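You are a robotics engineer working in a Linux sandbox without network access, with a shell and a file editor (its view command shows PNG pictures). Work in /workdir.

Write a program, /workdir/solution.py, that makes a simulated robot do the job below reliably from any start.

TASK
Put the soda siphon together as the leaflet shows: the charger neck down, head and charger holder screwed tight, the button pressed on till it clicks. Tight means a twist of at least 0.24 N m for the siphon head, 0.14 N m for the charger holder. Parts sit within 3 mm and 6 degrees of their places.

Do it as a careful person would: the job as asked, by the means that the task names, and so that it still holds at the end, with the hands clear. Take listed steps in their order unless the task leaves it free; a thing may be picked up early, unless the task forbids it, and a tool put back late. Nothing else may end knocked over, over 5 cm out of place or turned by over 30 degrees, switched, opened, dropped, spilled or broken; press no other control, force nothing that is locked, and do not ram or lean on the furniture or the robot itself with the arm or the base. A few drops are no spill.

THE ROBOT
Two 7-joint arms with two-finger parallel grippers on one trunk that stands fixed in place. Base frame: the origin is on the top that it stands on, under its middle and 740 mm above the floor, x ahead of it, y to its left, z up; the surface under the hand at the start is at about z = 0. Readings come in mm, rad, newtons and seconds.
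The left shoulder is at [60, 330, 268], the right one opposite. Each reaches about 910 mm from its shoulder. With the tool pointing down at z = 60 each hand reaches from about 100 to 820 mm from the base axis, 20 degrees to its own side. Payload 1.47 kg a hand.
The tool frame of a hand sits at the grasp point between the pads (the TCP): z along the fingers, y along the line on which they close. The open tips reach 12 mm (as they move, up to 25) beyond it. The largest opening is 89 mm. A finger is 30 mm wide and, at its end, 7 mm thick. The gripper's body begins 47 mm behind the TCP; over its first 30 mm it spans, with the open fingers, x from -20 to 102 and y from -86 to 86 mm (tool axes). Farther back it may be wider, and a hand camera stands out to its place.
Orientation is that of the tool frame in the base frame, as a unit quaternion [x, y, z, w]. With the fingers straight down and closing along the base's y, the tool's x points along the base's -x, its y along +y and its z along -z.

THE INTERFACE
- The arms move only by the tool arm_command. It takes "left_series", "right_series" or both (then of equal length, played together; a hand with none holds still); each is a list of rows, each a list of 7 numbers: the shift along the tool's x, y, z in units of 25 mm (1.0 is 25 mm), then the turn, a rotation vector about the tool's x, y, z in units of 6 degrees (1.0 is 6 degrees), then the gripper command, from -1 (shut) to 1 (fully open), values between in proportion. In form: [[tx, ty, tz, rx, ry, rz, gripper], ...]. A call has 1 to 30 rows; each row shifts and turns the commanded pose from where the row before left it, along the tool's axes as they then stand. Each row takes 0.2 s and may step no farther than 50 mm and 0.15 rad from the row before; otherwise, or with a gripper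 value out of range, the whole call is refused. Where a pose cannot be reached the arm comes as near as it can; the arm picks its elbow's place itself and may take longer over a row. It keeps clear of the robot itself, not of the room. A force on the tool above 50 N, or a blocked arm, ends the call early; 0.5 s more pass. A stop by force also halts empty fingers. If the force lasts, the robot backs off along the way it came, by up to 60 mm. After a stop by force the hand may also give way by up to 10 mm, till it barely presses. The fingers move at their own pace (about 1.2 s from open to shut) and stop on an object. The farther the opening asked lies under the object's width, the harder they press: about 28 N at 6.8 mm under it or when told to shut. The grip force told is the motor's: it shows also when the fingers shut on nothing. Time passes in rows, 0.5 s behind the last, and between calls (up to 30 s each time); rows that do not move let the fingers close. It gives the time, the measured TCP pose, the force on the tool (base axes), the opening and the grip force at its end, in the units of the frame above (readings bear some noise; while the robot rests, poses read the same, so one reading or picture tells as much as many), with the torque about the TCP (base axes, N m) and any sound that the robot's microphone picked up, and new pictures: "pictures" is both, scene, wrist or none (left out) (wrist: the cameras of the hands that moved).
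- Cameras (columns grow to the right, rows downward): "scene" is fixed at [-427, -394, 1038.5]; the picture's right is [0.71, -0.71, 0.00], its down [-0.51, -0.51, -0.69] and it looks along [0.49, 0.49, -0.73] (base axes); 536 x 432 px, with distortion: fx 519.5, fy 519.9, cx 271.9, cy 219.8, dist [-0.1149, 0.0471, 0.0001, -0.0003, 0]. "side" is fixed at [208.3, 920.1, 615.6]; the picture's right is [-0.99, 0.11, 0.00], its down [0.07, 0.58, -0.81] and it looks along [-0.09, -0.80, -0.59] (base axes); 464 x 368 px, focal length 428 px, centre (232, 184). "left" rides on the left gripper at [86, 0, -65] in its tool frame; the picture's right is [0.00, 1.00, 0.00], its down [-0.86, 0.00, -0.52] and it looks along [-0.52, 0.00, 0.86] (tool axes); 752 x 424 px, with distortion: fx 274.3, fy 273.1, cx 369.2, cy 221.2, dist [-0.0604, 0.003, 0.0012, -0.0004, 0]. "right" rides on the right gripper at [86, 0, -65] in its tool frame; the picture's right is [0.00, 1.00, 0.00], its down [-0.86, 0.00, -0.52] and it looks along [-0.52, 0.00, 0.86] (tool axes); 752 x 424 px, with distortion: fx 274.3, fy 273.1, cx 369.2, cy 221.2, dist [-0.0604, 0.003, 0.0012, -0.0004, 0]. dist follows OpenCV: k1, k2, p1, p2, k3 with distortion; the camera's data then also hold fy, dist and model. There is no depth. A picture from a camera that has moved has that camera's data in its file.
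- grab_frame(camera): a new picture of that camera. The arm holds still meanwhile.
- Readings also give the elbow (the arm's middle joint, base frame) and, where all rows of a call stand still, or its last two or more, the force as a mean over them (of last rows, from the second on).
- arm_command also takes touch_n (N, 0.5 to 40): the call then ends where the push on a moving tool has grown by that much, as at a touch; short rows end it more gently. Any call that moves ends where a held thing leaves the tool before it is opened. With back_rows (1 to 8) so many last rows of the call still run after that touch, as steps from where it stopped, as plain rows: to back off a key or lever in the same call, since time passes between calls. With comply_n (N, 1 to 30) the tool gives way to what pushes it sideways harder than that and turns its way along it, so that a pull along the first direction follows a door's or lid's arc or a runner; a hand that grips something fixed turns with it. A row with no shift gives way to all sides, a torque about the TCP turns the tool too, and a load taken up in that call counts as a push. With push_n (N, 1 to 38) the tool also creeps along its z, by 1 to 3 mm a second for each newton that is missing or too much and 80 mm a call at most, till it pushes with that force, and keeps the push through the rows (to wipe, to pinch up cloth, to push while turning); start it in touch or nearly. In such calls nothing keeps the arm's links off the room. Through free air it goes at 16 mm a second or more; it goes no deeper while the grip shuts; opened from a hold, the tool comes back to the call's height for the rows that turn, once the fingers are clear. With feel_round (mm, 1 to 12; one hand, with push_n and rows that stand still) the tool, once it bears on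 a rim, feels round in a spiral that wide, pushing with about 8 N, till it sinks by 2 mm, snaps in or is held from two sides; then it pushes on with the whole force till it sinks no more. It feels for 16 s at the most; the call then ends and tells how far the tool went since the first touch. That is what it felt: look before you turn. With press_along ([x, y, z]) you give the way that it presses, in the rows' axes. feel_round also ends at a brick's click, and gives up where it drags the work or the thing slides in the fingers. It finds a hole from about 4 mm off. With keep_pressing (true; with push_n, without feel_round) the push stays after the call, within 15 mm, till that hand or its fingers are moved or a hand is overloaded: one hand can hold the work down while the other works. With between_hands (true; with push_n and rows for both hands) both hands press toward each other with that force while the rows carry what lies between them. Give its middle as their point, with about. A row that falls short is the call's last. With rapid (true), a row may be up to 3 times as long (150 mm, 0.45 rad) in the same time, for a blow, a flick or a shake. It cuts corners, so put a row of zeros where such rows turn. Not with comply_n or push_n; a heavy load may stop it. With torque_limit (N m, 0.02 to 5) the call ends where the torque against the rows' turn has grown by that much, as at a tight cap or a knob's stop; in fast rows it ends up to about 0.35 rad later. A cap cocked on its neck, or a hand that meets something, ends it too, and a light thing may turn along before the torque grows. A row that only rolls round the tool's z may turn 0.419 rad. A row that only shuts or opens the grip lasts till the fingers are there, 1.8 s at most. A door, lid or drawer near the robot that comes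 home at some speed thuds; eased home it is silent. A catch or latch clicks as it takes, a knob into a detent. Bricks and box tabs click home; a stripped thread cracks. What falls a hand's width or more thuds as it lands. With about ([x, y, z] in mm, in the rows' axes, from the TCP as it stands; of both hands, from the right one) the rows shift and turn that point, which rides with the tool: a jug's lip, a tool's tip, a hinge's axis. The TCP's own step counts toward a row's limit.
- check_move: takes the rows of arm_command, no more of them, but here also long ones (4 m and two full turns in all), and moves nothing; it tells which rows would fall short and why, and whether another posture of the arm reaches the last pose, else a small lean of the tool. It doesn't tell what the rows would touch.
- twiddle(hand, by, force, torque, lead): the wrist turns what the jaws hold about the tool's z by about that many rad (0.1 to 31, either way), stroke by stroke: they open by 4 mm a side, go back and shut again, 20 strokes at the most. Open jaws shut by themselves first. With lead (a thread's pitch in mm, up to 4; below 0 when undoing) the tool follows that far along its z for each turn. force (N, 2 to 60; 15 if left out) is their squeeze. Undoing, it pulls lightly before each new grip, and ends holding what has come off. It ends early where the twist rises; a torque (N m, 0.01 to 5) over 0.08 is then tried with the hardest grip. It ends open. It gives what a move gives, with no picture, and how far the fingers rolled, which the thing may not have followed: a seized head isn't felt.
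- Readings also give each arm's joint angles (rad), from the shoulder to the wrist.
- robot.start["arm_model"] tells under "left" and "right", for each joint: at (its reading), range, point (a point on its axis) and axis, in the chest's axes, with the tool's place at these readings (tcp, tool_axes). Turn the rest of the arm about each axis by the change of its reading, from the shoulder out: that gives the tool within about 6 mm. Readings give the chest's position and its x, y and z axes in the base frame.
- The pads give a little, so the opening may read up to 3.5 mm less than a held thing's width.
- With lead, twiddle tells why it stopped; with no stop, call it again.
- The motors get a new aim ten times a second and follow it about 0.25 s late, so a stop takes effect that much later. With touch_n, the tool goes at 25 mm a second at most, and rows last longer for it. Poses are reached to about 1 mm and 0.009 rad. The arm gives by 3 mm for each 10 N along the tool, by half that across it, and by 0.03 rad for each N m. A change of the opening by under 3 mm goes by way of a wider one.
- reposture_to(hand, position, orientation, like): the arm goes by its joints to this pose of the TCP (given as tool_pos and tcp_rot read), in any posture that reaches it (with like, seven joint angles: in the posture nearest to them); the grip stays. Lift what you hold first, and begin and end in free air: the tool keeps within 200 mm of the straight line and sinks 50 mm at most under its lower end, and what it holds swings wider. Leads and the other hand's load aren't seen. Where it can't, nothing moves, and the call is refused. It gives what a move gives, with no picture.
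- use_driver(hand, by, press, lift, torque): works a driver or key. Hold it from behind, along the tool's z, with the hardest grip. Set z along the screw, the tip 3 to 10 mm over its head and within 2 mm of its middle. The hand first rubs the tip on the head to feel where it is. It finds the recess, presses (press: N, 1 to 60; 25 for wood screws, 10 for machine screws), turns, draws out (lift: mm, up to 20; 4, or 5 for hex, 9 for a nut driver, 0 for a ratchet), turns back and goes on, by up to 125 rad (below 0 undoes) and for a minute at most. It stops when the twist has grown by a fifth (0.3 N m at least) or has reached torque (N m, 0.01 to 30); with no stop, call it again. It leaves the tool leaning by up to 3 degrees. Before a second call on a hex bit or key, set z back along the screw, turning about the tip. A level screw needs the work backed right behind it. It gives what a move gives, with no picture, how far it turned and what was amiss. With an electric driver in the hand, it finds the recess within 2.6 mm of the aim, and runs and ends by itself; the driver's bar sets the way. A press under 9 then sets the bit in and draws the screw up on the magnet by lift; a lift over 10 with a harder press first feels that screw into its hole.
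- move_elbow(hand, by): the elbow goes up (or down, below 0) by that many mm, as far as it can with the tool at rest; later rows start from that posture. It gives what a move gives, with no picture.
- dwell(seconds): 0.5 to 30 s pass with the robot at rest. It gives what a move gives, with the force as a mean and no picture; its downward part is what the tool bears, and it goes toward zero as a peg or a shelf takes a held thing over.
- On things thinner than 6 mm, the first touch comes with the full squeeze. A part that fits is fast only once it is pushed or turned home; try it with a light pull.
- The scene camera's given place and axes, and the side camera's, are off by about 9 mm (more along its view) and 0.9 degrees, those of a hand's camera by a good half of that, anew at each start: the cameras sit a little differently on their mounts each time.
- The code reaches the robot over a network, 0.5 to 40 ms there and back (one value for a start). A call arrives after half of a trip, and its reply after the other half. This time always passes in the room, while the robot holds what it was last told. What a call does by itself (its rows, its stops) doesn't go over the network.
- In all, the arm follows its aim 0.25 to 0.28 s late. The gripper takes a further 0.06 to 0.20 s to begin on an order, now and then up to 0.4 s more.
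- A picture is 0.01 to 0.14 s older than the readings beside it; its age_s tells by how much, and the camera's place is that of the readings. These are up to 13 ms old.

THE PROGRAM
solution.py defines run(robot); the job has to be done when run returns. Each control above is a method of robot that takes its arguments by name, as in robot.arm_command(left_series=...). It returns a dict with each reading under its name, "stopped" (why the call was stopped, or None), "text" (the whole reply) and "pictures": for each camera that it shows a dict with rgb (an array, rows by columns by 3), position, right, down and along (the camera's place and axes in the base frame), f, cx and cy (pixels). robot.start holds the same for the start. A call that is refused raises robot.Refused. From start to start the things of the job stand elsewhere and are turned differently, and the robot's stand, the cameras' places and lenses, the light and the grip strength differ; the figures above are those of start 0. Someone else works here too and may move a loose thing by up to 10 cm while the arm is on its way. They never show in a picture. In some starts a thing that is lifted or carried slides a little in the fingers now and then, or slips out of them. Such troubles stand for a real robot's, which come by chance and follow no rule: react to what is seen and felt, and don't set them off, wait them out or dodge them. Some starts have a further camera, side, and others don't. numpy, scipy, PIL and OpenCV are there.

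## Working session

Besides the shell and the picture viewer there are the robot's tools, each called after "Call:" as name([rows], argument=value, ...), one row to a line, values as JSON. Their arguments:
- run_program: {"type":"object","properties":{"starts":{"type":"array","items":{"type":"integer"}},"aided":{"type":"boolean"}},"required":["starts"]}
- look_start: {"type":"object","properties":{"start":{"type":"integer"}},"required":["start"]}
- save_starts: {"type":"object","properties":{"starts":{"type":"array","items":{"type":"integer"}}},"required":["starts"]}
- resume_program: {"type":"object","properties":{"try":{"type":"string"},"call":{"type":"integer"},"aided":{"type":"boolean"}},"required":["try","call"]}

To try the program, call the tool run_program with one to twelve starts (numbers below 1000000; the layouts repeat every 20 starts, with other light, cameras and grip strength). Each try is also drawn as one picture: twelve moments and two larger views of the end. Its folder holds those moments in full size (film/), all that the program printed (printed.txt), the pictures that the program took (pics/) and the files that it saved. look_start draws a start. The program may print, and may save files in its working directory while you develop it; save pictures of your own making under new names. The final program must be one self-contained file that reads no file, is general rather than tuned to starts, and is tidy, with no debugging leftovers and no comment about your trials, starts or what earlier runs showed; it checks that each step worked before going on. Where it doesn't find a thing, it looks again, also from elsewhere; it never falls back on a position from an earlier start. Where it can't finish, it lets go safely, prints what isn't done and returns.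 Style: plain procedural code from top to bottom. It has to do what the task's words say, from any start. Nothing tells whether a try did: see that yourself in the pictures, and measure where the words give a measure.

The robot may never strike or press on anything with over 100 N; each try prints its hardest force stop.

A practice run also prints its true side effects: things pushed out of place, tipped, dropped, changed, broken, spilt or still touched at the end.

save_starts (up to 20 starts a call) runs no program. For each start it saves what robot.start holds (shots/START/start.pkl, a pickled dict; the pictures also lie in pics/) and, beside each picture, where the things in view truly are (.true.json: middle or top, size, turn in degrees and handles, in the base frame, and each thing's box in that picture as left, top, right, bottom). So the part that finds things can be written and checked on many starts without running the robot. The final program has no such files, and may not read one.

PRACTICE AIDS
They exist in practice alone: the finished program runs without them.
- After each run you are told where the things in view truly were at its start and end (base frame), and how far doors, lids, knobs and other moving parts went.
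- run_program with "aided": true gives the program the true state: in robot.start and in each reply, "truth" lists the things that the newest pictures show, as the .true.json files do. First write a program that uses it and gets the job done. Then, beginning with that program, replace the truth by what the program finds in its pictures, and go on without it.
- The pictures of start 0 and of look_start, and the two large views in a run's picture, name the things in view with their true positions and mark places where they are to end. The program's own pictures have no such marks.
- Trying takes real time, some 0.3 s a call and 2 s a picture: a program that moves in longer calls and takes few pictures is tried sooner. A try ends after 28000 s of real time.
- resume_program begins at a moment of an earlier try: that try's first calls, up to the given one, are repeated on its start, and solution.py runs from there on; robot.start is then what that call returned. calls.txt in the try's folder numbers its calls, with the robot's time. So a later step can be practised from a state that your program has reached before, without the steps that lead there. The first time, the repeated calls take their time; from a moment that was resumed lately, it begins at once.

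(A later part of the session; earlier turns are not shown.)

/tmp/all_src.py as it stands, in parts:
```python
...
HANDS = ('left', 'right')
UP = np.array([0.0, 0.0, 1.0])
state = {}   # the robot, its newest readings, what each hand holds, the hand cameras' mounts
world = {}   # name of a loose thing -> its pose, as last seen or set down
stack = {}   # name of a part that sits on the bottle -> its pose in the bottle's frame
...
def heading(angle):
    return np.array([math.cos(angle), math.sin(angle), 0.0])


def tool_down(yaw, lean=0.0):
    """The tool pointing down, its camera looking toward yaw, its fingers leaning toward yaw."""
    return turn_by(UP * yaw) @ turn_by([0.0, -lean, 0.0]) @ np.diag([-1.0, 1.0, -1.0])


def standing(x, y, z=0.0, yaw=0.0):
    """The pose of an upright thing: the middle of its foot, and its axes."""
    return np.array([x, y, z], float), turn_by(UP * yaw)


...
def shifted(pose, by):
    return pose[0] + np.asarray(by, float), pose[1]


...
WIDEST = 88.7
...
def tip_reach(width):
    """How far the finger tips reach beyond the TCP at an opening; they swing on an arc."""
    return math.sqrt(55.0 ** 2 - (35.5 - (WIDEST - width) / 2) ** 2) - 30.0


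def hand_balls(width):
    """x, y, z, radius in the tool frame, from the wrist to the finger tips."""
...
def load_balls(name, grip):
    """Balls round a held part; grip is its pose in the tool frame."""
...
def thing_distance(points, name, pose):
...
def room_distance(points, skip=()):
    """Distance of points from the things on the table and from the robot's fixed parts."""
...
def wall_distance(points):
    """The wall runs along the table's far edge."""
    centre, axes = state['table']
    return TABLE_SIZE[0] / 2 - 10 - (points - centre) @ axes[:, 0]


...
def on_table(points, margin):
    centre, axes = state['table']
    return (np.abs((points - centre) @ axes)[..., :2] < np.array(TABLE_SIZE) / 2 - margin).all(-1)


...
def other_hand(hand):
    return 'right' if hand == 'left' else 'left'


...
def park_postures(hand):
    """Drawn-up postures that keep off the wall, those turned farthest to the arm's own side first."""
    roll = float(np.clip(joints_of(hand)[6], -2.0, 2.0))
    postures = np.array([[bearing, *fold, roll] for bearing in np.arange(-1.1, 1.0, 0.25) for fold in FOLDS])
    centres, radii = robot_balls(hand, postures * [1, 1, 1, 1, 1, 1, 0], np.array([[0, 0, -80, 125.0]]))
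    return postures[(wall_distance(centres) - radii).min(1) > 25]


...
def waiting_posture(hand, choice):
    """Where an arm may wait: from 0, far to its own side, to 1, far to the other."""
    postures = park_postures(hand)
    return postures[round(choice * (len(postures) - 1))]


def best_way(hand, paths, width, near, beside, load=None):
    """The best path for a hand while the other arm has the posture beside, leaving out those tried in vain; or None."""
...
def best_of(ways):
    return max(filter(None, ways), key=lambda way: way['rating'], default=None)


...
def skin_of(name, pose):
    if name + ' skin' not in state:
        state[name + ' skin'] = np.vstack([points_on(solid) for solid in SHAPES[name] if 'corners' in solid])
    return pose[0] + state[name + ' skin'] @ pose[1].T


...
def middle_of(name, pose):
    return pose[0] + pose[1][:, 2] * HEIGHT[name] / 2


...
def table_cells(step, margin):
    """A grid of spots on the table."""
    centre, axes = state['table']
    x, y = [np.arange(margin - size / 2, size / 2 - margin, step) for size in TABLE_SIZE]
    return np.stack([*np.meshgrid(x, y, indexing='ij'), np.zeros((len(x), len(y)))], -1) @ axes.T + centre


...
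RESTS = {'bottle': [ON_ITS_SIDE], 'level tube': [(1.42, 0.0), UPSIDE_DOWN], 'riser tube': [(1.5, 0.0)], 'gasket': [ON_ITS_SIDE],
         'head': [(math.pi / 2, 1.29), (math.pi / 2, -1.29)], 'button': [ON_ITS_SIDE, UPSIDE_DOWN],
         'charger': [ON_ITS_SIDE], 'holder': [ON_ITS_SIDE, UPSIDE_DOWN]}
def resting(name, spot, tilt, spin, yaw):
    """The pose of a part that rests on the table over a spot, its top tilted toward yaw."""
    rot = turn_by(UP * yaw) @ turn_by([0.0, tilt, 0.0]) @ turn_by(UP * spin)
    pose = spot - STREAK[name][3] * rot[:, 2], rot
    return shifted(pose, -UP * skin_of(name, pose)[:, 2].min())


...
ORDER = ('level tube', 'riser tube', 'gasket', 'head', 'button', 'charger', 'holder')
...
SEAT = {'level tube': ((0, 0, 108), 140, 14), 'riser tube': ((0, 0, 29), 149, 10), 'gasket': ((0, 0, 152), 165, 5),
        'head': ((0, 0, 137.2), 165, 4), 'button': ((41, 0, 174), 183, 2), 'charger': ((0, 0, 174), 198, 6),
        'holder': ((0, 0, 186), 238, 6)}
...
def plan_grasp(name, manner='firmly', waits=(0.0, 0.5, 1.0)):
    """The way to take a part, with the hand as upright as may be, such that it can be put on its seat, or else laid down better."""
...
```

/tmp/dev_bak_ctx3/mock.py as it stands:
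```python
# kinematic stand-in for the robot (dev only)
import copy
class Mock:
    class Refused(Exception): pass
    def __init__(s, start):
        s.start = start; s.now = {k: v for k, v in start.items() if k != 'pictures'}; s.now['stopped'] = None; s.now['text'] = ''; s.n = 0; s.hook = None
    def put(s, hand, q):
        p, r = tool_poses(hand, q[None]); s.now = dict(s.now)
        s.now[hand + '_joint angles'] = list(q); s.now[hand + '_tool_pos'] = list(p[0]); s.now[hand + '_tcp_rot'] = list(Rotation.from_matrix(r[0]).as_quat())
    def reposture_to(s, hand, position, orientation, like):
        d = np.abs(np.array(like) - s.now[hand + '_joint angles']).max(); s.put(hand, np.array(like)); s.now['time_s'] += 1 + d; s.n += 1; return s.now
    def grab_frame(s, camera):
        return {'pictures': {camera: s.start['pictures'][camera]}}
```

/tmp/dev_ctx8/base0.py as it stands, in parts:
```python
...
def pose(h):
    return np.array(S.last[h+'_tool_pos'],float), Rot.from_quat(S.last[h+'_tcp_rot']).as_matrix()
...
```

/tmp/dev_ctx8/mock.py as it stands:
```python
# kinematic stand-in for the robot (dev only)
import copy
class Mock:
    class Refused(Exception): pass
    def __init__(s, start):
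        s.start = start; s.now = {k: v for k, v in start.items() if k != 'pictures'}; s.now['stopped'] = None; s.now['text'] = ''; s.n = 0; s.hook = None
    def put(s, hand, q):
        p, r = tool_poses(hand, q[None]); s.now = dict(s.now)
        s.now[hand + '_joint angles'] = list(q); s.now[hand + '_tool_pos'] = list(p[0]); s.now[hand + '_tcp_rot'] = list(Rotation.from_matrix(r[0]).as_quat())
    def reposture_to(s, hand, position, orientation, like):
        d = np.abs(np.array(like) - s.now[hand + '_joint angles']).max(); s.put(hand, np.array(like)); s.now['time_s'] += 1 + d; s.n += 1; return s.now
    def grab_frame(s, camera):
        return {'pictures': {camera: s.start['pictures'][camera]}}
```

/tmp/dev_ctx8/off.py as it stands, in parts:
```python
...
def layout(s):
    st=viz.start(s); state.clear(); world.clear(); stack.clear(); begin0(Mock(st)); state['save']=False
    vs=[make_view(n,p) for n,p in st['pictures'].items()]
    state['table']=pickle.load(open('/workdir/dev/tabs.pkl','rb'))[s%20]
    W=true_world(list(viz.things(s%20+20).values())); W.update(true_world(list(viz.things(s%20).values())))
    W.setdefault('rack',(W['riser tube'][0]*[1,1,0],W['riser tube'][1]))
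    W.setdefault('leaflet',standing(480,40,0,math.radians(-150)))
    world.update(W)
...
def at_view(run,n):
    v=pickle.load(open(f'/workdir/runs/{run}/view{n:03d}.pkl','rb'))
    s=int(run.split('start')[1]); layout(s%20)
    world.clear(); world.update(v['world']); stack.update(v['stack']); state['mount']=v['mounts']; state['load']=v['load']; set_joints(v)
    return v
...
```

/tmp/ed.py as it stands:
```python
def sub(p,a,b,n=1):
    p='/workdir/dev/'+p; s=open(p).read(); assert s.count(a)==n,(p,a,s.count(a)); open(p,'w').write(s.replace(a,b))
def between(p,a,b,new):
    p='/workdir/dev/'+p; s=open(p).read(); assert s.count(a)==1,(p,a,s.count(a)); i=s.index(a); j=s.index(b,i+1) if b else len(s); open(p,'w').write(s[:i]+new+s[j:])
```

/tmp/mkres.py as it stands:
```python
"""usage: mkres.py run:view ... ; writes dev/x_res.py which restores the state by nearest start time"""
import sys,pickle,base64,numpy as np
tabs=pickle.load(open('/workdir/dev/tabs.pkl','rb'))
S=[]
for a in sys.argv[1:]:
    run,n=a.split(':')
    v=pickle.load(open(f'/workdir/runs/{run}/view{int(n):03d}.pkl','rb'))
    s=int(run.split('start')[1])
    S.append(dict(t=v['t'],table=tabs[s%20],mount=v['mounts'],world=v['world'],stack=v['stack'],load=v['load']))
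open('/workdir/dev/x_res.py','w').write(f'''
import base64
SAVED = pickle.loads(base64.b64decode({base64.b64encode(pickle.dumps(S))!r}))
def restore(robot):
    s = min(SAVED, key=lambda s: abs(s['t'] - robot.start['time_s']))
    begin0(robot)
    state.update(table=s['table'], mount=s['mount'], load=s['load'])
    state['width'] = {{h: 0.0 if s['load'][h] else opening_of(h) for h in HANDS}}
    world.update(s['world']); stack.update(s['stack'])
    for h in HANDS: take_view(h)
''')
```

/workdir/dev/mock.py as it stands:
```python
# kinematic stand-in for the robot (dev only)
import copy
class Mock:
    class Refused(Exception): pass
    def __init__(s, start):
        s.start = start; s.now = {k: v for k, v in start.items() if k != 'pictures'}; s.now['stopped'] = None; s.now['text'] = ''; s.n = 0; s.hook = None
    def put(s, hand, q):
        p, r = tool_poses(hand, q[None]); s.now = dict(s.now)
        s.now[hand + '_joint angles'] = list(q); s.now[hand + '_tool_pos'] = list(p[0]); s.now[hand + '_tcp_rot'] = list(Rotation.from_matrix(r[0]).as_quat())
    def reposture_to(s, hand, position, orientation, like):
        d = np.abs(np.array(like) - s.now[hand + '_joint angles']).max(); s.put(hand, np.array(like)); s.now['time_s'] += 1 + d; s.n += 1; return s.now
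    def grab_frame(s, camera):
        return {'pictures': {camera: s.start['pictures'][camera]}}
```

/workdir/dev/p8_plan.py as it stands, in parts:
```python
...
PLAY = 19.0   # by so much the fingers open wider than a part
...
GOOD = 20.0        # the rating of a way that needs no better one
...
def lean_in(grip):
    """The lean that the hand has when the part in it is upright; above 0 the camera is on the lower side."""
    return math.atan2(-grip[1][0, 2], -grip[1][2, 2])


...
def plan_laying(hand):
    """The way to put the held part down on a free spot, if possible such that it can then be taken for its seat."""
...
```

View /workdir/runs/038_start50/film.png

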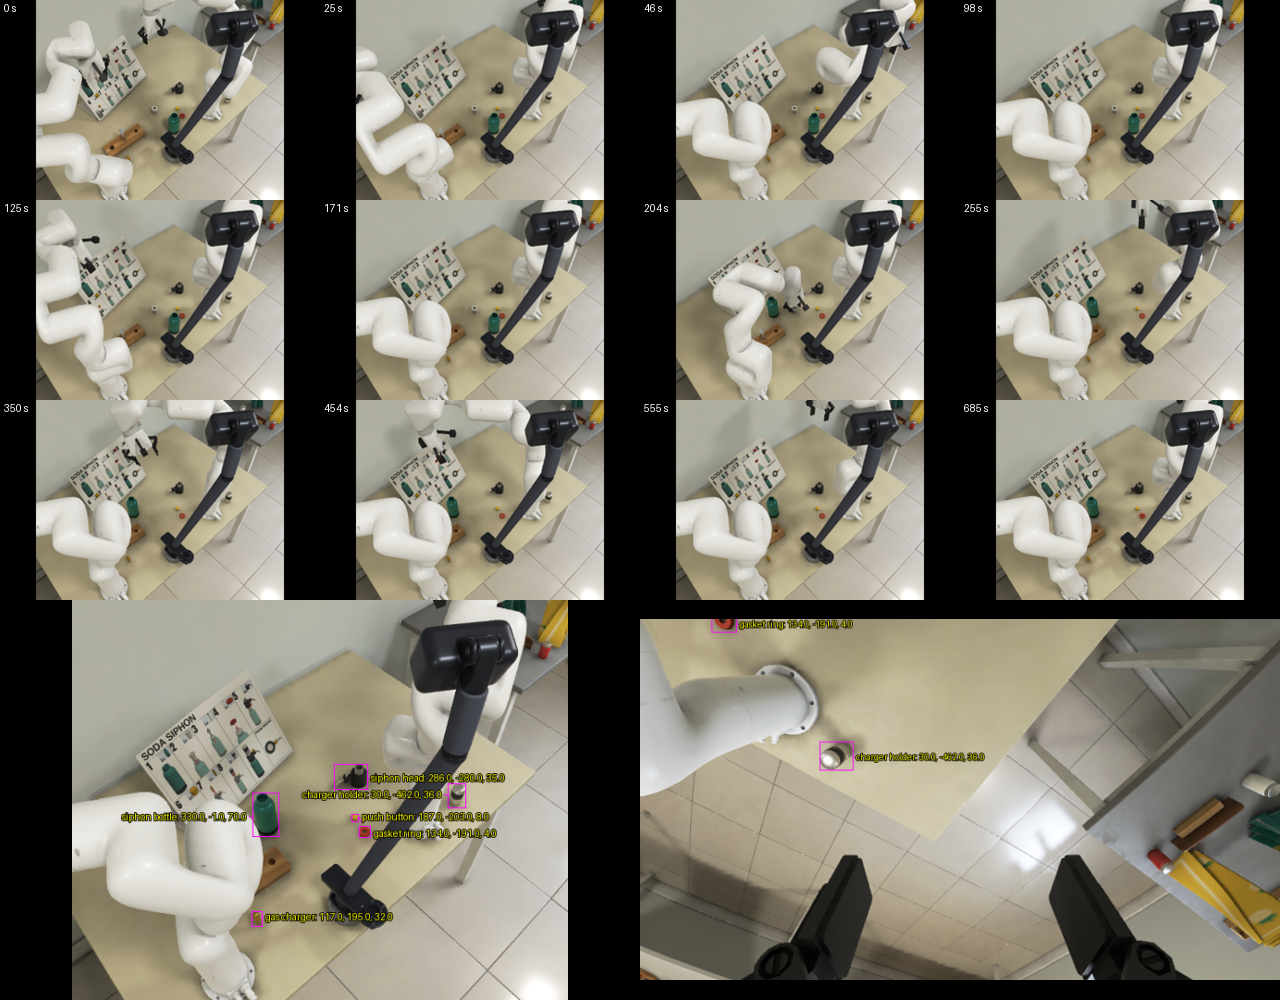

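```bash
cd /workdir; grep -v '^$' runs/038_start54/printed.txt | cut -c1-250 | grep -B14 -A25 'was stopped on its way'; ls runs/038_start50 | tail -3; cat /tmp/t47.py
```

```text
[382]   turned 0.00 of 0.00 z 199.1 [ 1.6 -8.  24.6] T 0.36
[383]   turned 0.05 of 0.05 z 199.1 [ 1.4 -8.1 24.4] T 0.4
[400]   above bottle [ 129.09 -176.37    0.  ] 0.67  head 
[400]   seated head [ 129.27 -176.41  126.81] 0.69  
The head is screwed on with 0.39 N m.
[409] plan_fetching button right rating 17 [ 0.68 -0.33  0.    2.79  0.    0.68 -0.02] tool z [ 0.  0. -1.]
[422]   look button [ 298.95 -137.11    0.  ] 0.74  
[427]   shut on button 18.7 21.3 [-0.5  1.1  0.3]
[430] plan_placing button right rating 10 [ 1.23 -1.3  -0.15  2.84 -0.15  1.59 -1.96] tool z [ 0.    0.01 -1.  ]
[434]   look bottle [ 128.41 -176.2     0.  ] 0.65  head 
[434]   load button slid [-0.35 -0.23  1.76] swung -0.5 0.63  | before 
[442]   call right [  96.3 -202.8  202.8] F [-0.1  0.3 -1.8] Tz 0.01 w 18.7 22.2 stopped in row 3 (right hand): the force on the tool changed by as much as was asked; the  ['heard: snap']
[442]   lowered button short -1.5 aside [ 0.83 -0.6 ] [-0.1  0.3 -1.8] heard: snap
[444]   call right [  95.8 -203.   203.4] F [0.  0.3 0.8] Tz 0.01 w 37.7 0.1 stopped in row 1 (right hand): the arm was blocked (arm near the robot's body); the comman 
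Trouble: the right hand was stopped on its way.
[444] ^
[444] plan_fetching charger right rating 36 [ 1.03  0.61 -0.    1.5   0.    1.04 -2.11] tool z [ 0.  0. -1.]
[451]   look charger [378.48 202.53   0.  ] 0.71  
[456]   shut on charger 17.2 21.5 [-0.4 -0.8 -0.3]
[459]   call right [377.3 201.8 126.2] F [-0.3  0.2 -0.5] Tz 0.03 w 0.0 18.1 stopped in row 3 (right hand): the held thing left the tool; the commanded pose is now the 
Trouble: the charger left the fingers.
[459] ^
[497] found charger [377.78 205.39   0.  ] 0.74 
[497] plan_fetching charger right rating 36 [ 1.04  0.61 -0.    1.48  0.    1.04 -2.11] tool z [ 0.  0. -1.]
[510]   look charger [374.54 205.1    0.  ] 0.71  
[510]   rest charger 28.359950647353642 15.280017012810767 0.0 1.5707963267948963
[517]   shut on charger 17.3 22.1 [ 0.3  0.  -0.7]
[520] plan_placing charger right rating 35 [ 1.11 -1.12 -0.11  2.67 -0.1   1.59 -1.73] tool z [-0.   -0.01 -1.  ]
[523]   look bottle [ 128.7  -176.02    0.  ] 0.69  head 
[523]   load charger slid [-2.99  0.35 -0.98] swung -1.3 0.50  | before 
[531]   call right [ 127.4 -175.1  228.8] F [-1.1  0.9  0.5] Tz 0.0 w 17.3 22.1 stopped in row 9 (right hand): the force on the tool changed by as much as was asked; the  
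[531]   lowered charger short 0.7 aside [0.45 0.1 ] [-1.1  0.9  0.5] 
[535]   look bottle [ 128.95 -176.31    0.  ] 0.67  head 
[535]   seated charger [ 128.9  -176.26  173.29] 0.62  
The charger is in place.
[535] plan_fetching holder right rating 16 [-0.44 -0.85  0.01  2.96 -0.02  1.29 -0.08] tool z [-0.23  0.08 -0.97]
[540]   look holder [ 204.45 -402.56    0.  ] 0.63  
[546]   shut on holder 35.2 21.9 [1.2 1.  0.9]
[548] plan_placing holder right rating 36 [ 1.13 -0.94  0.    2.44  0.02  1.9   0.09] tool z [-0.12 -0.22 -0.97]
[553]   look bottle [ 129.77 -176.83    0.  ] 0.67  head 
view068.pkl
view069.pkl
view070.pkl
import sys; sys.path.insert(0,'/workdir/dev')
exec(open('/workdir/dev/off.py').read())
log=lambda *a:None
rng=np.random.default_rng(int(sys.argv[1])); t00=time.time()
while time.time()-t00<float(sys.argv[2]):
    s=int(rng.integers(20)); layout(s); k=int(rng.integers(7)); name=ORDER[k]
    if s==19 or any(n not in world for n in ORDER): continue
    for h in HANDS: state['robot'].put(h,park_postures(h)[0]); state['now']=state['robot'].now
    for n in ORDER[:k]: del world[n]; stack[n]=standing(*SEAT[n][0])
    o=world.pop(name)[0]
    for _ in range(100):
        spot=(o+rng.uniform(0,1)*(world['bottle'][0]-o))*[1,1,0]+np.r_[rng.normal(size=2)*55,0]
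        rest=RESTS[name][rng.integers(len(RESTS[name]))]
        if name=='gasket' and rng.uniform()<.8: rest=(0.,0.)
        pose=resting(name,spot,*rest,rng.uniform(0,6.3)); b=load_balls(name,pose)
        gap=(room_distance(b[:,:3])-b[:,3]).min()
        if gap>0 and on_table(spot,20): break
    world[name]=pose; t0=time.time(); way=plan_grasp(name); kind='direct'
    if not way: way=plan_grasp(name,'anyhow'); kind='ANYHOW'
    t1=time.time(); extra=''
    if way:
        grip=compose(invert(way['path'][-1]),pose); h=way['hand']
        extra='%s r%.0f w%.0f world %.2f rel %.2f'%(h[0],way['rating'],way['part'],lean_in((0,way['path'][-1][1].T)),lean_in(grip))
        if kind=='ANYHOW':
            del world[name]; state['load'][h]=name,grip; state['now']=dict(state['now']); state['now'][h+'_opening']=way['part']
            w=plan_laying(h); extra+=' laying %s -> %s tilt %.2f %.0fs'%(np.round(laying(name,grip,way['part']),2),w and round(w['rating']),tilt_of(compose(w['path'][-1],grip)[1]) if w else 9,time.time()-t1)
    print(s,name[:5],'t%.1f'%rest[0],spot[:2].round(),'gap %.0f'%gap,kind if way else 'NONE',extra,'%.0fs'%(t1-t0),flush=True)
```

```bash
cd /workdir; cat > /tmp/t77.py <<'EOF'
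import sys; sys.path.insert(0,'/workdir/dev')
exec(open('/workdir/dev/off.py').read())
log=lambda *a:None
SITES={6:(231,-225),10:(340,-5),19:(287,171),3:(356,110)}
def case(seed):
    rng=np.random.default_rng(seed)
    s=int(rng.integers(20)); layout(s); k=int(rng.integers(7)); name=ORDER[k]
    if any(n not in world for n in ORDER): return None
    if s in SITES: world['bottle']=standing(*SITES[s])
    world['bottle']=standing(*world['bottle'][0],rng.uniform(0,6.3))
    for h in HANDS: state['robot'].put(h,park_postures(h)[0]); state['now']=state['robot'].now
    for n in ORDER[:k]: del world[n]; stack[n]=standing(*SEAT[n][0])
    state['tight']=['head']*(k>3)
    o=world.pop(name)[0]
    for _ in range(200):
        spot=(o+rng.uniform(0,1.1)*(world['bottle'][0]-o))*[1,1,0]+np.r_[rng.normal(size=2)*40,0]
        rest=RESTS[name][rng.integers(len(RESTS[name]))]
        if name=='gasket' and rng.uniform()<.8: rest=(0.,0.)
        yaw=rng.uniform(0,6.3); pose=resting(name,spot,*rest,yaw); b=load_balls(name,pose)
        gapof=lambda d:min((room_distance(b[:,:3]+d)-b[:,3]).min(),(wall_distance(b[:,:3]+d)+10-b[:,3]).min())
        if gapof(0)>0 and on_table(spot,20): break
    d=heading(yaw+math.pi/2); far=rng.exponential(90) if 1<rest[0]<2 and name!='head' else 0; x=0
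    while x<far and gapof((x+2)*d)>0 and on_table(spot+(x+2)*d,30): x+=2
    world[name]=shifted(pose,x*d)
    return s,name,rest
def nearest(name):
    b=load_balls(name,world[name]); out={n:(thing_distance(b[:,:3],n,p)-b[:,3]).min() for n,p in world.items() if n!=name}
    out['fixed']=(room_distance(b[:,:3],list(world))-b[:,3]).min(); out['wall']=(wall_distance(b[:,:3])-b[:,3]).min()
    return ' '.join('%s %.0f'%kv for kv in sorted(out.items(),key=lambda kv:kv[1])[:2])
if __name__=='__main__':
  t00=time.time()
  for seed in range(int(sys.argv[1]),10**6,2):
    if time.time()-t00>float(sys.argv[2]): break
    c=case(seed)
    if not c: continue
    s,name,rest=c; t0=time.time(); pose=world[name]; near=nearest(name)
    way=plan_grasp(name,waits=(0.0,)) or plan_grasp(name,'anyhow',waits=(0.0,1.0)); kind='ok'
    if not way:
        b=world.pop('bottle'); way=plan_grasp(name,'anyhow',waits=(0.0,1.0)); kind='BOTTLE' if way else 'NONE'
    print(seed,s,name.split()[0],'t%.1f'%rest[0],kind,pose[0][:2].round(),near,'%.0fs'%(time.time()-t0),flush=True)
EOF
export OMP_NUM_THREADS=1 OPENBLAS_NUM_THREADS=1; (timeout 575 python /tmp/t77.py 0 540 > /tmp/o1.txt 2>&1 &  timeout 575 python /tmp/t77.py 1 540 > /tmp/o2.txt 2>&1; wait); cat /tmp/o1.txt /tmp/o2.txt > /tmp/drops.txt; awk '{print $5}' /tmp/drops.txt | sort | uniq -c; grep -v ' ok ' /tmp/drops.txt | sort -k5,5 -k3,3
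```

```text
     10 BOTTLE
     11 NONE
    107 ok
105 5 button t1.6 BOTTLE [ 243. -197.] bottle 1 holder 105 10s
86 19 button t3.1 BOTTLE [303. 210.] bottle 3 leaflet 124 60s
14 3 charger t1.6 BOTTLE [358. 156.] bottle 1 rack 75 11s
17 14 charger t1.6 BOTTLE [ 184. -146.] bottle 18 rack 77 11s
28 13 charger t1.6 BOTTLE [292. 430.] bottle 1 rack 79 10s
72 19 charger t1.6 BOTTLE [364. 152.] bottle 25 leaflet 49 11s
117 2 holder t1.6 BOTTLE [195. 234.] bottle 1 fixed 86 11s
112 3 level t1.4 BOTTLE [346.  74.] bottle 0 leaflet 93 8s
132 17 level t1.4 BOTTLE [180. 119.] bottle 2 charger 114 8s
88 10 riser t1.5 BOTTLE [374.  45.] bottle 0 rack 15 19s
27 0 button t1.6 NONE [205. 305.] rack 3 fixed 78 12s
59 15 button t1.6 NONE [229. 369.] rack 0 fixed 105 11s
108 0 charger t1.6 NONE [ 91. 260.] fixed 1 rack 34 12s
76 11 charger t1.6 NONE [158. 285.] fixed 2 holder 29 14s
77 1 charger t1.6 NONE [207.  77.] rack 0 fixed 138 21s
80 18 charger t1.6 NONE [ 69. -99.] rack 1 fixed 30 15s
84 13 charger t1.6 NONE [423. 519.] rack 1 bottle 134 16s
64 10 holder t1.6 NONE [ 192. -333.] fixed 0 bottle 311 13s
82 14 holder t3.1 NONE [ 147. -371.] fixed 12 bottle 143 67s
3 16 level t1.4 NONE [40. 52.] fixed 0 charger 98 9s
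116 4 riser t1.5 NONE [294. 338.] head 2 fixed 27 4s
```

```bash
cd /workdir; cp -r dev /tmp/dev_bak1; cat > /tmp/e74.py <<'EOF'
exec(open('/tmp/ed.py').read())
between('p8_plan.py', "    best = np.argmax(1.5 * np.minimum(bearing, 20)", "def lean_in(grip):", '''    worth = 1.5 * np.minimum(bearing, 20) - 0.2 * np.linalg.norm(tips - [0, 0, 12], axis=1)
    widths = reaches.sum(0)
    chosen = np.flatnonzero((bearing >= 3) & (widths <= WIDEST - 12))
    if not len(chosen):
        return None
    tips[:, 1] = (reaches[1] - reaches[0]) / 2
    width = float(widths[chosen[worth[chosen].argmax()]])
    places = middle + (tips[chosen] - UP * tip_reach(width)) @ rot.T
    fingers = hand_balls(min(width + PLAY, WIDEST))[8:]
    gaps = (room_distance(places[:, None] + fingers[:, :3] @ rot.T, (name,)) - fingers[:, 3]).min(1)
    best = np.argmax(worth[chosen] + np.minimum(gaps, 10) - 100 * (gaps < 2.5))
    return (places[best], rot), float(widths[chosen[best]])


''')
EOF
python /tmp/e74.py
cat > /tmp/t78.py <<'EOF'
__name__='x'
exec(open('/tmp/t77.py').read())
for seed in map(int,sys.argv[1:]):
    s,name,rest=case(seed); t0=time.time(); pose=world[name]; near=nearest(name)
    way=plan_grasp(name,'anyhow',waits=(0.0,1.0))
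    print(seed,s,name.split()[0],'t%.1f'%rest[0],pose[0][:2].round(),near,way and (way['hand'],round(way['rating']),round(way['part']),way['path'][-1][1][:,2].round(2)),'%.0fs'%(time.time()-t0),flush=True)
EOF
export OMP_NUM_THREADS=1 OPENBLAS_NUM_THREADS=1; (timeout 575 python /tmp/t78.py 105 86 14 17 28 72 117 112 132 88 > /tmp/o1.txt 2>&1 &  timeout 575 python /tmp/t78.py 27 59 108 76 77 80 84 64 82 3 116 > /tmp/o2.txt 2>&1; wait); cat /tmp/o1.txt /tmp/o2.txt
```

```text
105 5 button t1.6 [ 243. -197.] bottle 1 holder 105 None 6s
86 19 button t3.1 [303. 210.] bottle 3 leaflet 124 None 26s
14 3 charger t1.6 [358. 156.] bottle 1 rack 75 None 7s
17 14 charger t1.6 [ 184. -146.] bottle 18 rack 77 ('right', 16, 8, array([-0.66,  0.57, -0.5 ])) 3s
28 13 charger t1.6 [292. 430.] bottle 1 rack 79 ('left', 15, 17, array([ 0.42, -0.76, -0.5 ])) 3s
72 19 charger t1.6 [364. 152.] bottle 25 leaflet 49 ('left', -7, 17, array([ 0.33, -0.8 , -0.5 ])) 6s
117 2 holder t1.6 [195. 234.] bottle 1 fixed 86 None 9s
112 3 level t1.4 [346.  74.] bottle 0 leaflet 93 None 4s
132 17 level t1.4 [180. 119.] bottle 2 charger 114 ('right', 15, 24, array([-0.24, -0.06, -0.97])) 3s
88 10 riser t1.5 [374.  45.] bottle 0 rack 15 ('left', 14, 9, array([ 0.45,  0.15, -0.88])) 5s
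27 0 button t1.6 [205. 305.] rack 3 fixed 78 ('right', 7, 13, array([-0.03,  0.48, -0.88])) 4s
59 15 button t1.6 [229. 369.] rack 0 fixed 105 ('right', 7, 13, array([-0.03,  0.72, -0.7 ])) 3s
108 0 charger t1.6 [ 91. 260.] fixed 1 rack 34 None 6s
76 11 charger t1.6 [158. 285.] fixed 2 holder 29 None 6s
77 1 charger t1.6 [207.  77.] rack 0 fixed 138 ('right', 24, 17, array([ 0.,  0., -1.])) 4s
80 18 charger t1.6 [ 69. -99.] rack 1 fixed 30 None 6s
84 13 charger t1.6 [423. 519.] rack 1 bottle 134 ('left', 21, 17, array([-0.02, -0.25, -0.97])) 4s
64 10 holder t1.6 [ 192. -333.] fixed 0 bottle 311 None 9s
82 14 holder t3.1 [ 147. -371.] fixed 12 bottle 143 None 50s
3 16 level t1.4 [40. 52.] fixed 0 charger 98 None 4s
116 4 riser t1.5 [294. 338.] head 2 fixed 27 None 2s
```

```bash
cd /workdir; cat > /tmp/e75.py <<'EOF'
exec(open('/tmp/ed.py').read())
between('p8_plan.py', "def plan_fetching(name):", "def plan_laying(hand):", '''def openness(spots, skip=()):
    """How much room a hand has over spots on the table."""
    room = np.minimum(room_distance(spots + UP * 30, skip), room_distance(spots + UP * 200, skip) - 20)
    return np.minimum(room, wall_distance(spots) - 60)


def shove_paths(name, pose, way, length):
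    """Paths on which the shut fingers come down behind a part, and push it a length along a way."""
    fingers, middle, across = hand_balls(0.0), middle_of(name, pose), np.cross(UP, way)
    backs, paths = np.arange(0.0, 110, 3), []
    for yaw in math.atan2(way[1], way[0]) + np.arange(12) * math.pi / 6:
        for lean in (0.0, 0.4, -0.4, 0.8, -0.8):
            rot = tool_down(yaw, lean)
            balls, radii = fingers[:, :3] @ rot.T, fingers[:, 3]
            balls += (height := UP * (2.5 - (balls[:, 2] - radii).min()))
            pushing = balls[balls[:, 2] < middle[2] + 8] @ across
            for aside in (pushing.min() - 2, pushing.mean(), pushing.max() + 2):
                place = middle * [1, 1, 0] - aside * across
                close = (thing_distance(place - backs[:, None, None] * way + balls, name, pose) - radii).min(1) < 4
                spots = place + np.outer(np.linspace(0, length + 6, 5) - max(backs[close], default=0) - 3, way)
                if (room_distance(spots[:, None] + balls) - radii).min() > 2:
                    paths.append([(spot + height, rot) for spot in (spots[0] + 80 * UP, *spots)])
    return paths


def plan_shoving(name):
    """The way to shove a part that is hemmed in on the table toward the open."""
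    pose = world.pop(name)
    balls, steps, ways = load_balls(name, pose), np.arange(0.0, 161, 5), []
    for angle in math.atan2(pose[1][1, 2], pose[1][0, 2]) + np.arange(16) * math.pi / 8 if skin_of(name, pose)[:, 2].min() < 4 else ():
        shifts = np.outer(steps, heading(angle))
        gaps = (room_distance(balls[:, :3] + shifts[:, None]) - balls[:, 3]).min(1)
        spots = middle_of(name, pose) * [1, 1, 0] + shifts
        free = (np.minimum.accumulate(gaps) > min(gaps[0], 2) - 3) & on_table(spots + 60 * heading(angle), 40)
        gains = (np.minimum(openness(spots), 90) - openness(spots[0]) - 0.1 * steps) * free
        for k in {gains.argmax(), gains[:9].argmax()} - {0}:
            paths = shove_paths(name, pose, heading(angle), steps[k])[:60]
            for hand in HANDS:
                way = best_way(hand, paths, 0.0, (), waiting_posture(other_hand(hand), 0.0))
                ways.append(way and dict(way, rating=min(way['rating'], GOOD) + 0.4 * gains[k] - 12, to=spots[k]))
    world[name] = pose
    return best_of(ways)


def plan_fetching(name):
    """The way to take a part, or else to shove it free. One that seems out of reach is to be looked for again."""
    way = plan_grasp(name)
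    if way is None or way['rating'] < 4:
        way = best_of([way, plan_grasp(name, 'shyly')])
    if way is None:
        ways = filter(None, (plan_grasp(name, 'anyhow'), plan_shoving(name)))
        way = max(ways, key=lambda way: way['rating'] + state['dice'].normal(0, 8), default=None)
    if way is None:
        state['last seen'][name] = world.pop(name)[0] * [1, 1, 0]
    return way


def free_sites(count, skip=()):
    """Free spots on the table, those that both arms reach best first, and not too close to each other."""
    spots = table_cells(20, 90).reshape(-1, 3)
    room = openness(spots, skip)
    worth = np.minimum(room, 130) - 0.3 * np.linalg.norm(spots - [260, 0, 0], axis=1) - 1e3 * (room < 55)
    sites = []
    for spot in spots[np.argsort(-worth)[:300]]:
        if all(np.linalg.norm(spot - site) > 60 for site in sites):
            sites.append(spot)
    return sites[:count]


''')
EOF
python /tmp/e75.py
cat > /tmp/t79.py <<'EOF'
__name__='x'
exec(open('/tmp/t77.py').read())
for seed in sys.argv[1:]:
    if seed=='r':
        v=at_view('038_start50',28); name='level tube'; s=50; rest=(1.4,)
        for h in HANDS: state['robot'].put(h,park_postures(h)[0]); state['now']=state['robot'].now
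        world[name]=resting(name,np.array([388.,-39,0]),1.42,0,math.radians(20))
    else: s,name,rest=case(int(seed))
    t0=time.time(); pose=world[name]; near=nearest(name)
    way=plan_shoving(name)
    print(seed,s,name.split()[0],'t%.1f'%rest[0],pose[0][:2].round(),near,way and (way['hand'],round(way['rating']),(way['to']-middle_of(name,pose))[:2].round(),'axis',pose[1][:2,2].round(1),'open %.0f>%.0f'%(openness(pose[0]*[1,1,0],(name,)),openness(way['to'],(name,))),way['path'][-1][1][:,2].round(2)),'%.0fs'%(time.time()-t0),flush=True)
    if seed=='r': way=plan_grasp(name,'anyhow'); print(way and way['rating'], world['bottle'][0])
EOF
export OMP_NUM_THREADS=1 OPENBLAS_NUM_THREADS=1; (timeout 575 python /tmp/t79.py 105 86 14 17 28 72 117 112 132 88 r > /tmp/o1.txt 2>&1 &  timeout 575 python /tmp/t79.py 27 59 108 76 77 80 84 64 82 3 116 > /tmp/o2.txt 2>&1; wait); cat /tmp/o1.txt /tmp/o2.txt
```

```text
Traceback (most recent call last):
  File "/tmp/t79.py", line 10, in <module>
    way=plan_shoving(name)
  File "/tmp/all_src.py", line 1721, in plan_shoving
    paths = shove_paths(name, pose, heading(angle), steps[k])[:60]
            ~~~~~~~~~~~^^^^^^^^^^^^^^^^^^^^^^^^^^^^^^^^^^^^^^
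  File "/tmp/all_src.py", line 1701, in shove_paths
    for aside in (pushing.min() - 2, pushing.mean(), pushing.max() + 2):
                  ~~~~~~~~~~~^^
ValueError: zero-size array to reduction operation minimum which has no identity
Traceback (most recent call last):
  File "/tmp/t79.py", line 10, in <module>
    way=plan_shoving(name)
  File "/tmp/all_src.py", line 1721, in plan_shoving
    paths = shove_paths(name, pose, heading(angle), steps[k])[:60]
            ~~~~~~~~~~~^^^^^^^^^^^^^^^^^^^^^^^^^^^^^^^^^^^^^^
  File "/tmp/all_src.py", line 1701, in shove_paths
    for aside in (pushing.min() - 2, pushing.mean(), pushing.max() + 2):
                  ~~~~~~~~~~~^^
ValueError: zero-size array to reduction operation minimum which has no identity
```

```bash
cd /workdir; sed -i 's/for lean in (0.0, 0.4, -0.4, 0.8, -0.8):/for lean in (0.0, 0.3, -0.4, 0.6, -0.8):/' dev/p8_plan.py
export OMP_NUM_THREADS=1 OPENBLAS_NUM_THREADS=1; (timeout 575 python /tmp/t79.py 105 86 14 17 28 72 117 112 132 88 r > /tmp/o1.txt 2>&1 &  timeout 575 python /tmp/t79.py 27 59 108 76 77 80 84 64 82 3 116 > /tmp/o2.txt 2>&1; wait); cat /tmp/o1.txt /tmp/o2.txt
```

```text
105 5 button t1.6 [ 243. -197.] bottle 1 holder 105 None 14s
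86 19 button t3.1 [303. 210.] bottle 3 leaflet 124 ('left', 7, array([-5., -1.]), 'axis', array([0., 0.]), 'open -12>-12', array([-0.56, -0.08, -0.83])) 11s
14 3 charger t1.6 [358. 156.] bottle 1 rack 75 ('left', 12, array([-36., -18.]), 'axis', array([-0.9, -0.4]), 'open 5>12', array([-0.31, -0.47, -0.83])) 12s
17 14 charger t1.6 [ 184. -146.] bottle 18 rack 77 ('left', 14, array([-30.,  26.]), 'axis', array([-0.8,  0.7]), 'open 8>16', array([-0.55,  0.11, -0.83])) 13s
28 13 charger t1.6 [292. 430.] bottle 1 rack 79 ('left', 19, array([ 67., -19.]), 'axis', array([-0.5,  0.9]), 'open 3>46', array([-0.41, -0.39, -0.83])) 9s
72 19 charger t1.6 [364. 152.] bottle 25 leaflet 49 ('left', 9, array([ 15., -37.]), 'axis', array([-0.4,  0.9]), 'open 10>15', array([-0.52, -0.21, -0.83])) 14s
117 2 holder t1.6 [195. 234.] bottle 1 fixed 86 ('right', 26, array([-6., 75.]), 'axis', array([-0.3, -1. ]), 'open 23>62', array([ 0.47,  0.32, -0.83])) 11s
112 3 level t1.4 [346.  74.] bottle 0 leaflet 93 ('left', 23, array([-61., -33.]), 'axis', array([ 0.5, -0.9]), 'open 7>77', array([ 0.29,  0.48, -0.83])) 13s
132 17 level t1.4 [180. 119.] bottle 2 charger 114 ('right', 33, array([-77.,  46.]), 'axis', array([-1. , -0.2]), 'open 29>91', array([-0.49, -0.28, -0.83])) 16s
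88 10 riser t1.5 [374.  45.] bottle 0 rack 15 ('left', 12, array([30., 26.]), 'axis', array([-0.9, -0.3]), 'open 30>24', array([ 0.43,  0.37, -0.83])) 11s
r 50 level t1.4 [368. -46.] bottle 11 leaflet 42 ('left', 28, array([-38., -82.]), 'axis', array([0.9, 0.3]), 'open 24>90', array([-0.05,  0.56, -0.83])) 11s
22.690126629080446 [338.27  -1.44   0.  ]
27 0 button t1.6 [205. 305.] rack 3 fixed 78 ('right', 8, array([-60.,  -4.]), 'axis', array([1. , 0.1]), 'open 13>25', array([-0.05,  0.72, -0.7 ])) 10s
59 15 button t1.6 [229. 369.] rack 0 fixed 105 ('right', 3, array([-29.,  27.]), 'axis', array([1., 0.]), 'open 16>15', array([-0.17,  0.54, -0.83])) 12s
108 0 charger t1.6 [ 91. 260.] fixed 1 rack 34 ('right', 9, array([36., 18.]), 'axis', array([0.9, 0.5]), 'open 7>30', array([-0.26,  0.5 , -0.83])) 13s
76 11 charger t1.6 [158. 285.] fixed 2 holder 29 ('left', -3, array([ -1., -30.]), 'axis', array([-0.4,  0.9]), 'open 34>28', array([-0.49, -0.27, -0.83])) 11s
77 1 charger t1.6 [207.  77.] rack 0 fixed 138 ('left', 28, array([  62., -114.]), 'axis', array([-0.8,  0.6]), 'open 51>93', array([-0.39,  0.01, -0.92])) 10s
80 18 charger t1.6 [ 69. -99.] rack 1 fixed 30 ('left', 9, array([-9., 12.]), 'axis', array([0.2, 1. ]), 'open 4>34', array([-0.39, -0.04, -0.92])) 8s
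84 13 charger t1.6 [423. 519.] rack 1 bottle 134 ('left', 24, array([ 73., 142.]), 'axis', array([-0.1, -1. ]), 'open 47>83', array([ 0.21, -0.33, -0.92])) 7s
64 10 holder t1.6 [ 192. -333.] fixed 0 bottle 311 ('right', 28, array([39., 70.]), 'axis', array([-0.9,  0.5]), 'open 63>94', array([-0.37,  0.62, -0.7 ])) 11s
82 14 holder t3.1 [ 147. -371.] fixed 12 bottle 143 ('right', 27, array([ -17., -104.]), 'axis', array([0., 0.]), 'open 27>91', array([-0.56,  0.09, -0.83])) 14s
3 16 level t1.4 [40. 52.] fixed 0 charger 98 ('right', 28, array([154., -45.]), 'axis', array([-0.8,  0.6]), 'open 15>86', array([-0.08, -0.28, -0.96])) 13s
116 4 riser t1.5 [294. 338.] head 2 fixed 27 ('right', 11, array([-1., 35.]), 'axis', array([-1., -0.]), 'open 7>47', array([-0.26,  0.14, -0.96])) 10s
```

```bash
cd /workdir; grep -ho "heard: [a-z, ]*" runs/0{25,26,27,30,31,35,37,38}_*/printed.txt | sed 's/heard: //' | tr ',' '\n' | sed 's/^ *//; s/ *$//' | sort | uniq -c; grep -h Trouble runs/0{25,26,27,30,31,35,37,38}_*/printed.txt | sort | uniq -c | sort -rn; grep -n "tight'\]" dev/*.py /tmp/mkres.py
```

```text
     96 snap
     52 thud
    130 Trouble: the arms found no way there.
     58 Trouble: the button does not go in.
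     58 Trouble: test drop.
     17 Trouble: the button does not lie as it seemed to.
     13 Trouble: the head does not screw down.
     10 Trouble: the button is not where it was.
      9 Trouble: the head left the fingers.
      7 Trouble: the level tube left the fingers.
      7 Trouble: the holder left the fingers.
      7 Trouble: the button sits badly in the fingers.
      6 Trouble: the level tube is not where it was.
      6 Trouble: the fingers missed the level tube.
      5 Trouble: the fingers touched something by the button.
      4 Trouble: the riser tube left the fingers.
      4 Trouble: the right hand fell short.
      3 Trouble: the gasket does not go in.
      3 Trouble: the charger left the fingers.
      2 Trouble: the riser tube is not on its seat.
      2 Trouble: the head is not where it was.
      2 Trouble: the gasket left the fingers.
      2 Trouble: the fingers missed the head.
      1 Trouble: there is nothing under the button.
      1 Trouble: the right hand was stopped on its way.
      1 Trouble: the holder is not where it was.
      1 Trouble: the holder does not screw down.
      1 Trouble: the head did not come tight.
      1 Trouble: the gasket is not where it was.
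      1 Trouble: the fingers missed the gasket.
      1 Trouble: the fingers missed the button.
      1 Trouble: the button left the fingers.
      1 Trouble: the button is not on its seat.
      1 Trouble: the bottle left the fingers.
      1 Trouble: the bottle is not where it was.
dev/p8_plan.py:355:        if name in THREAD and name not in state['tight']:
dev/p9_job.py:369:    state['tight'].append(name)
dev/p9_job.py:376:    return name in stack and (name not in THREAD or name in state['tight'])
```

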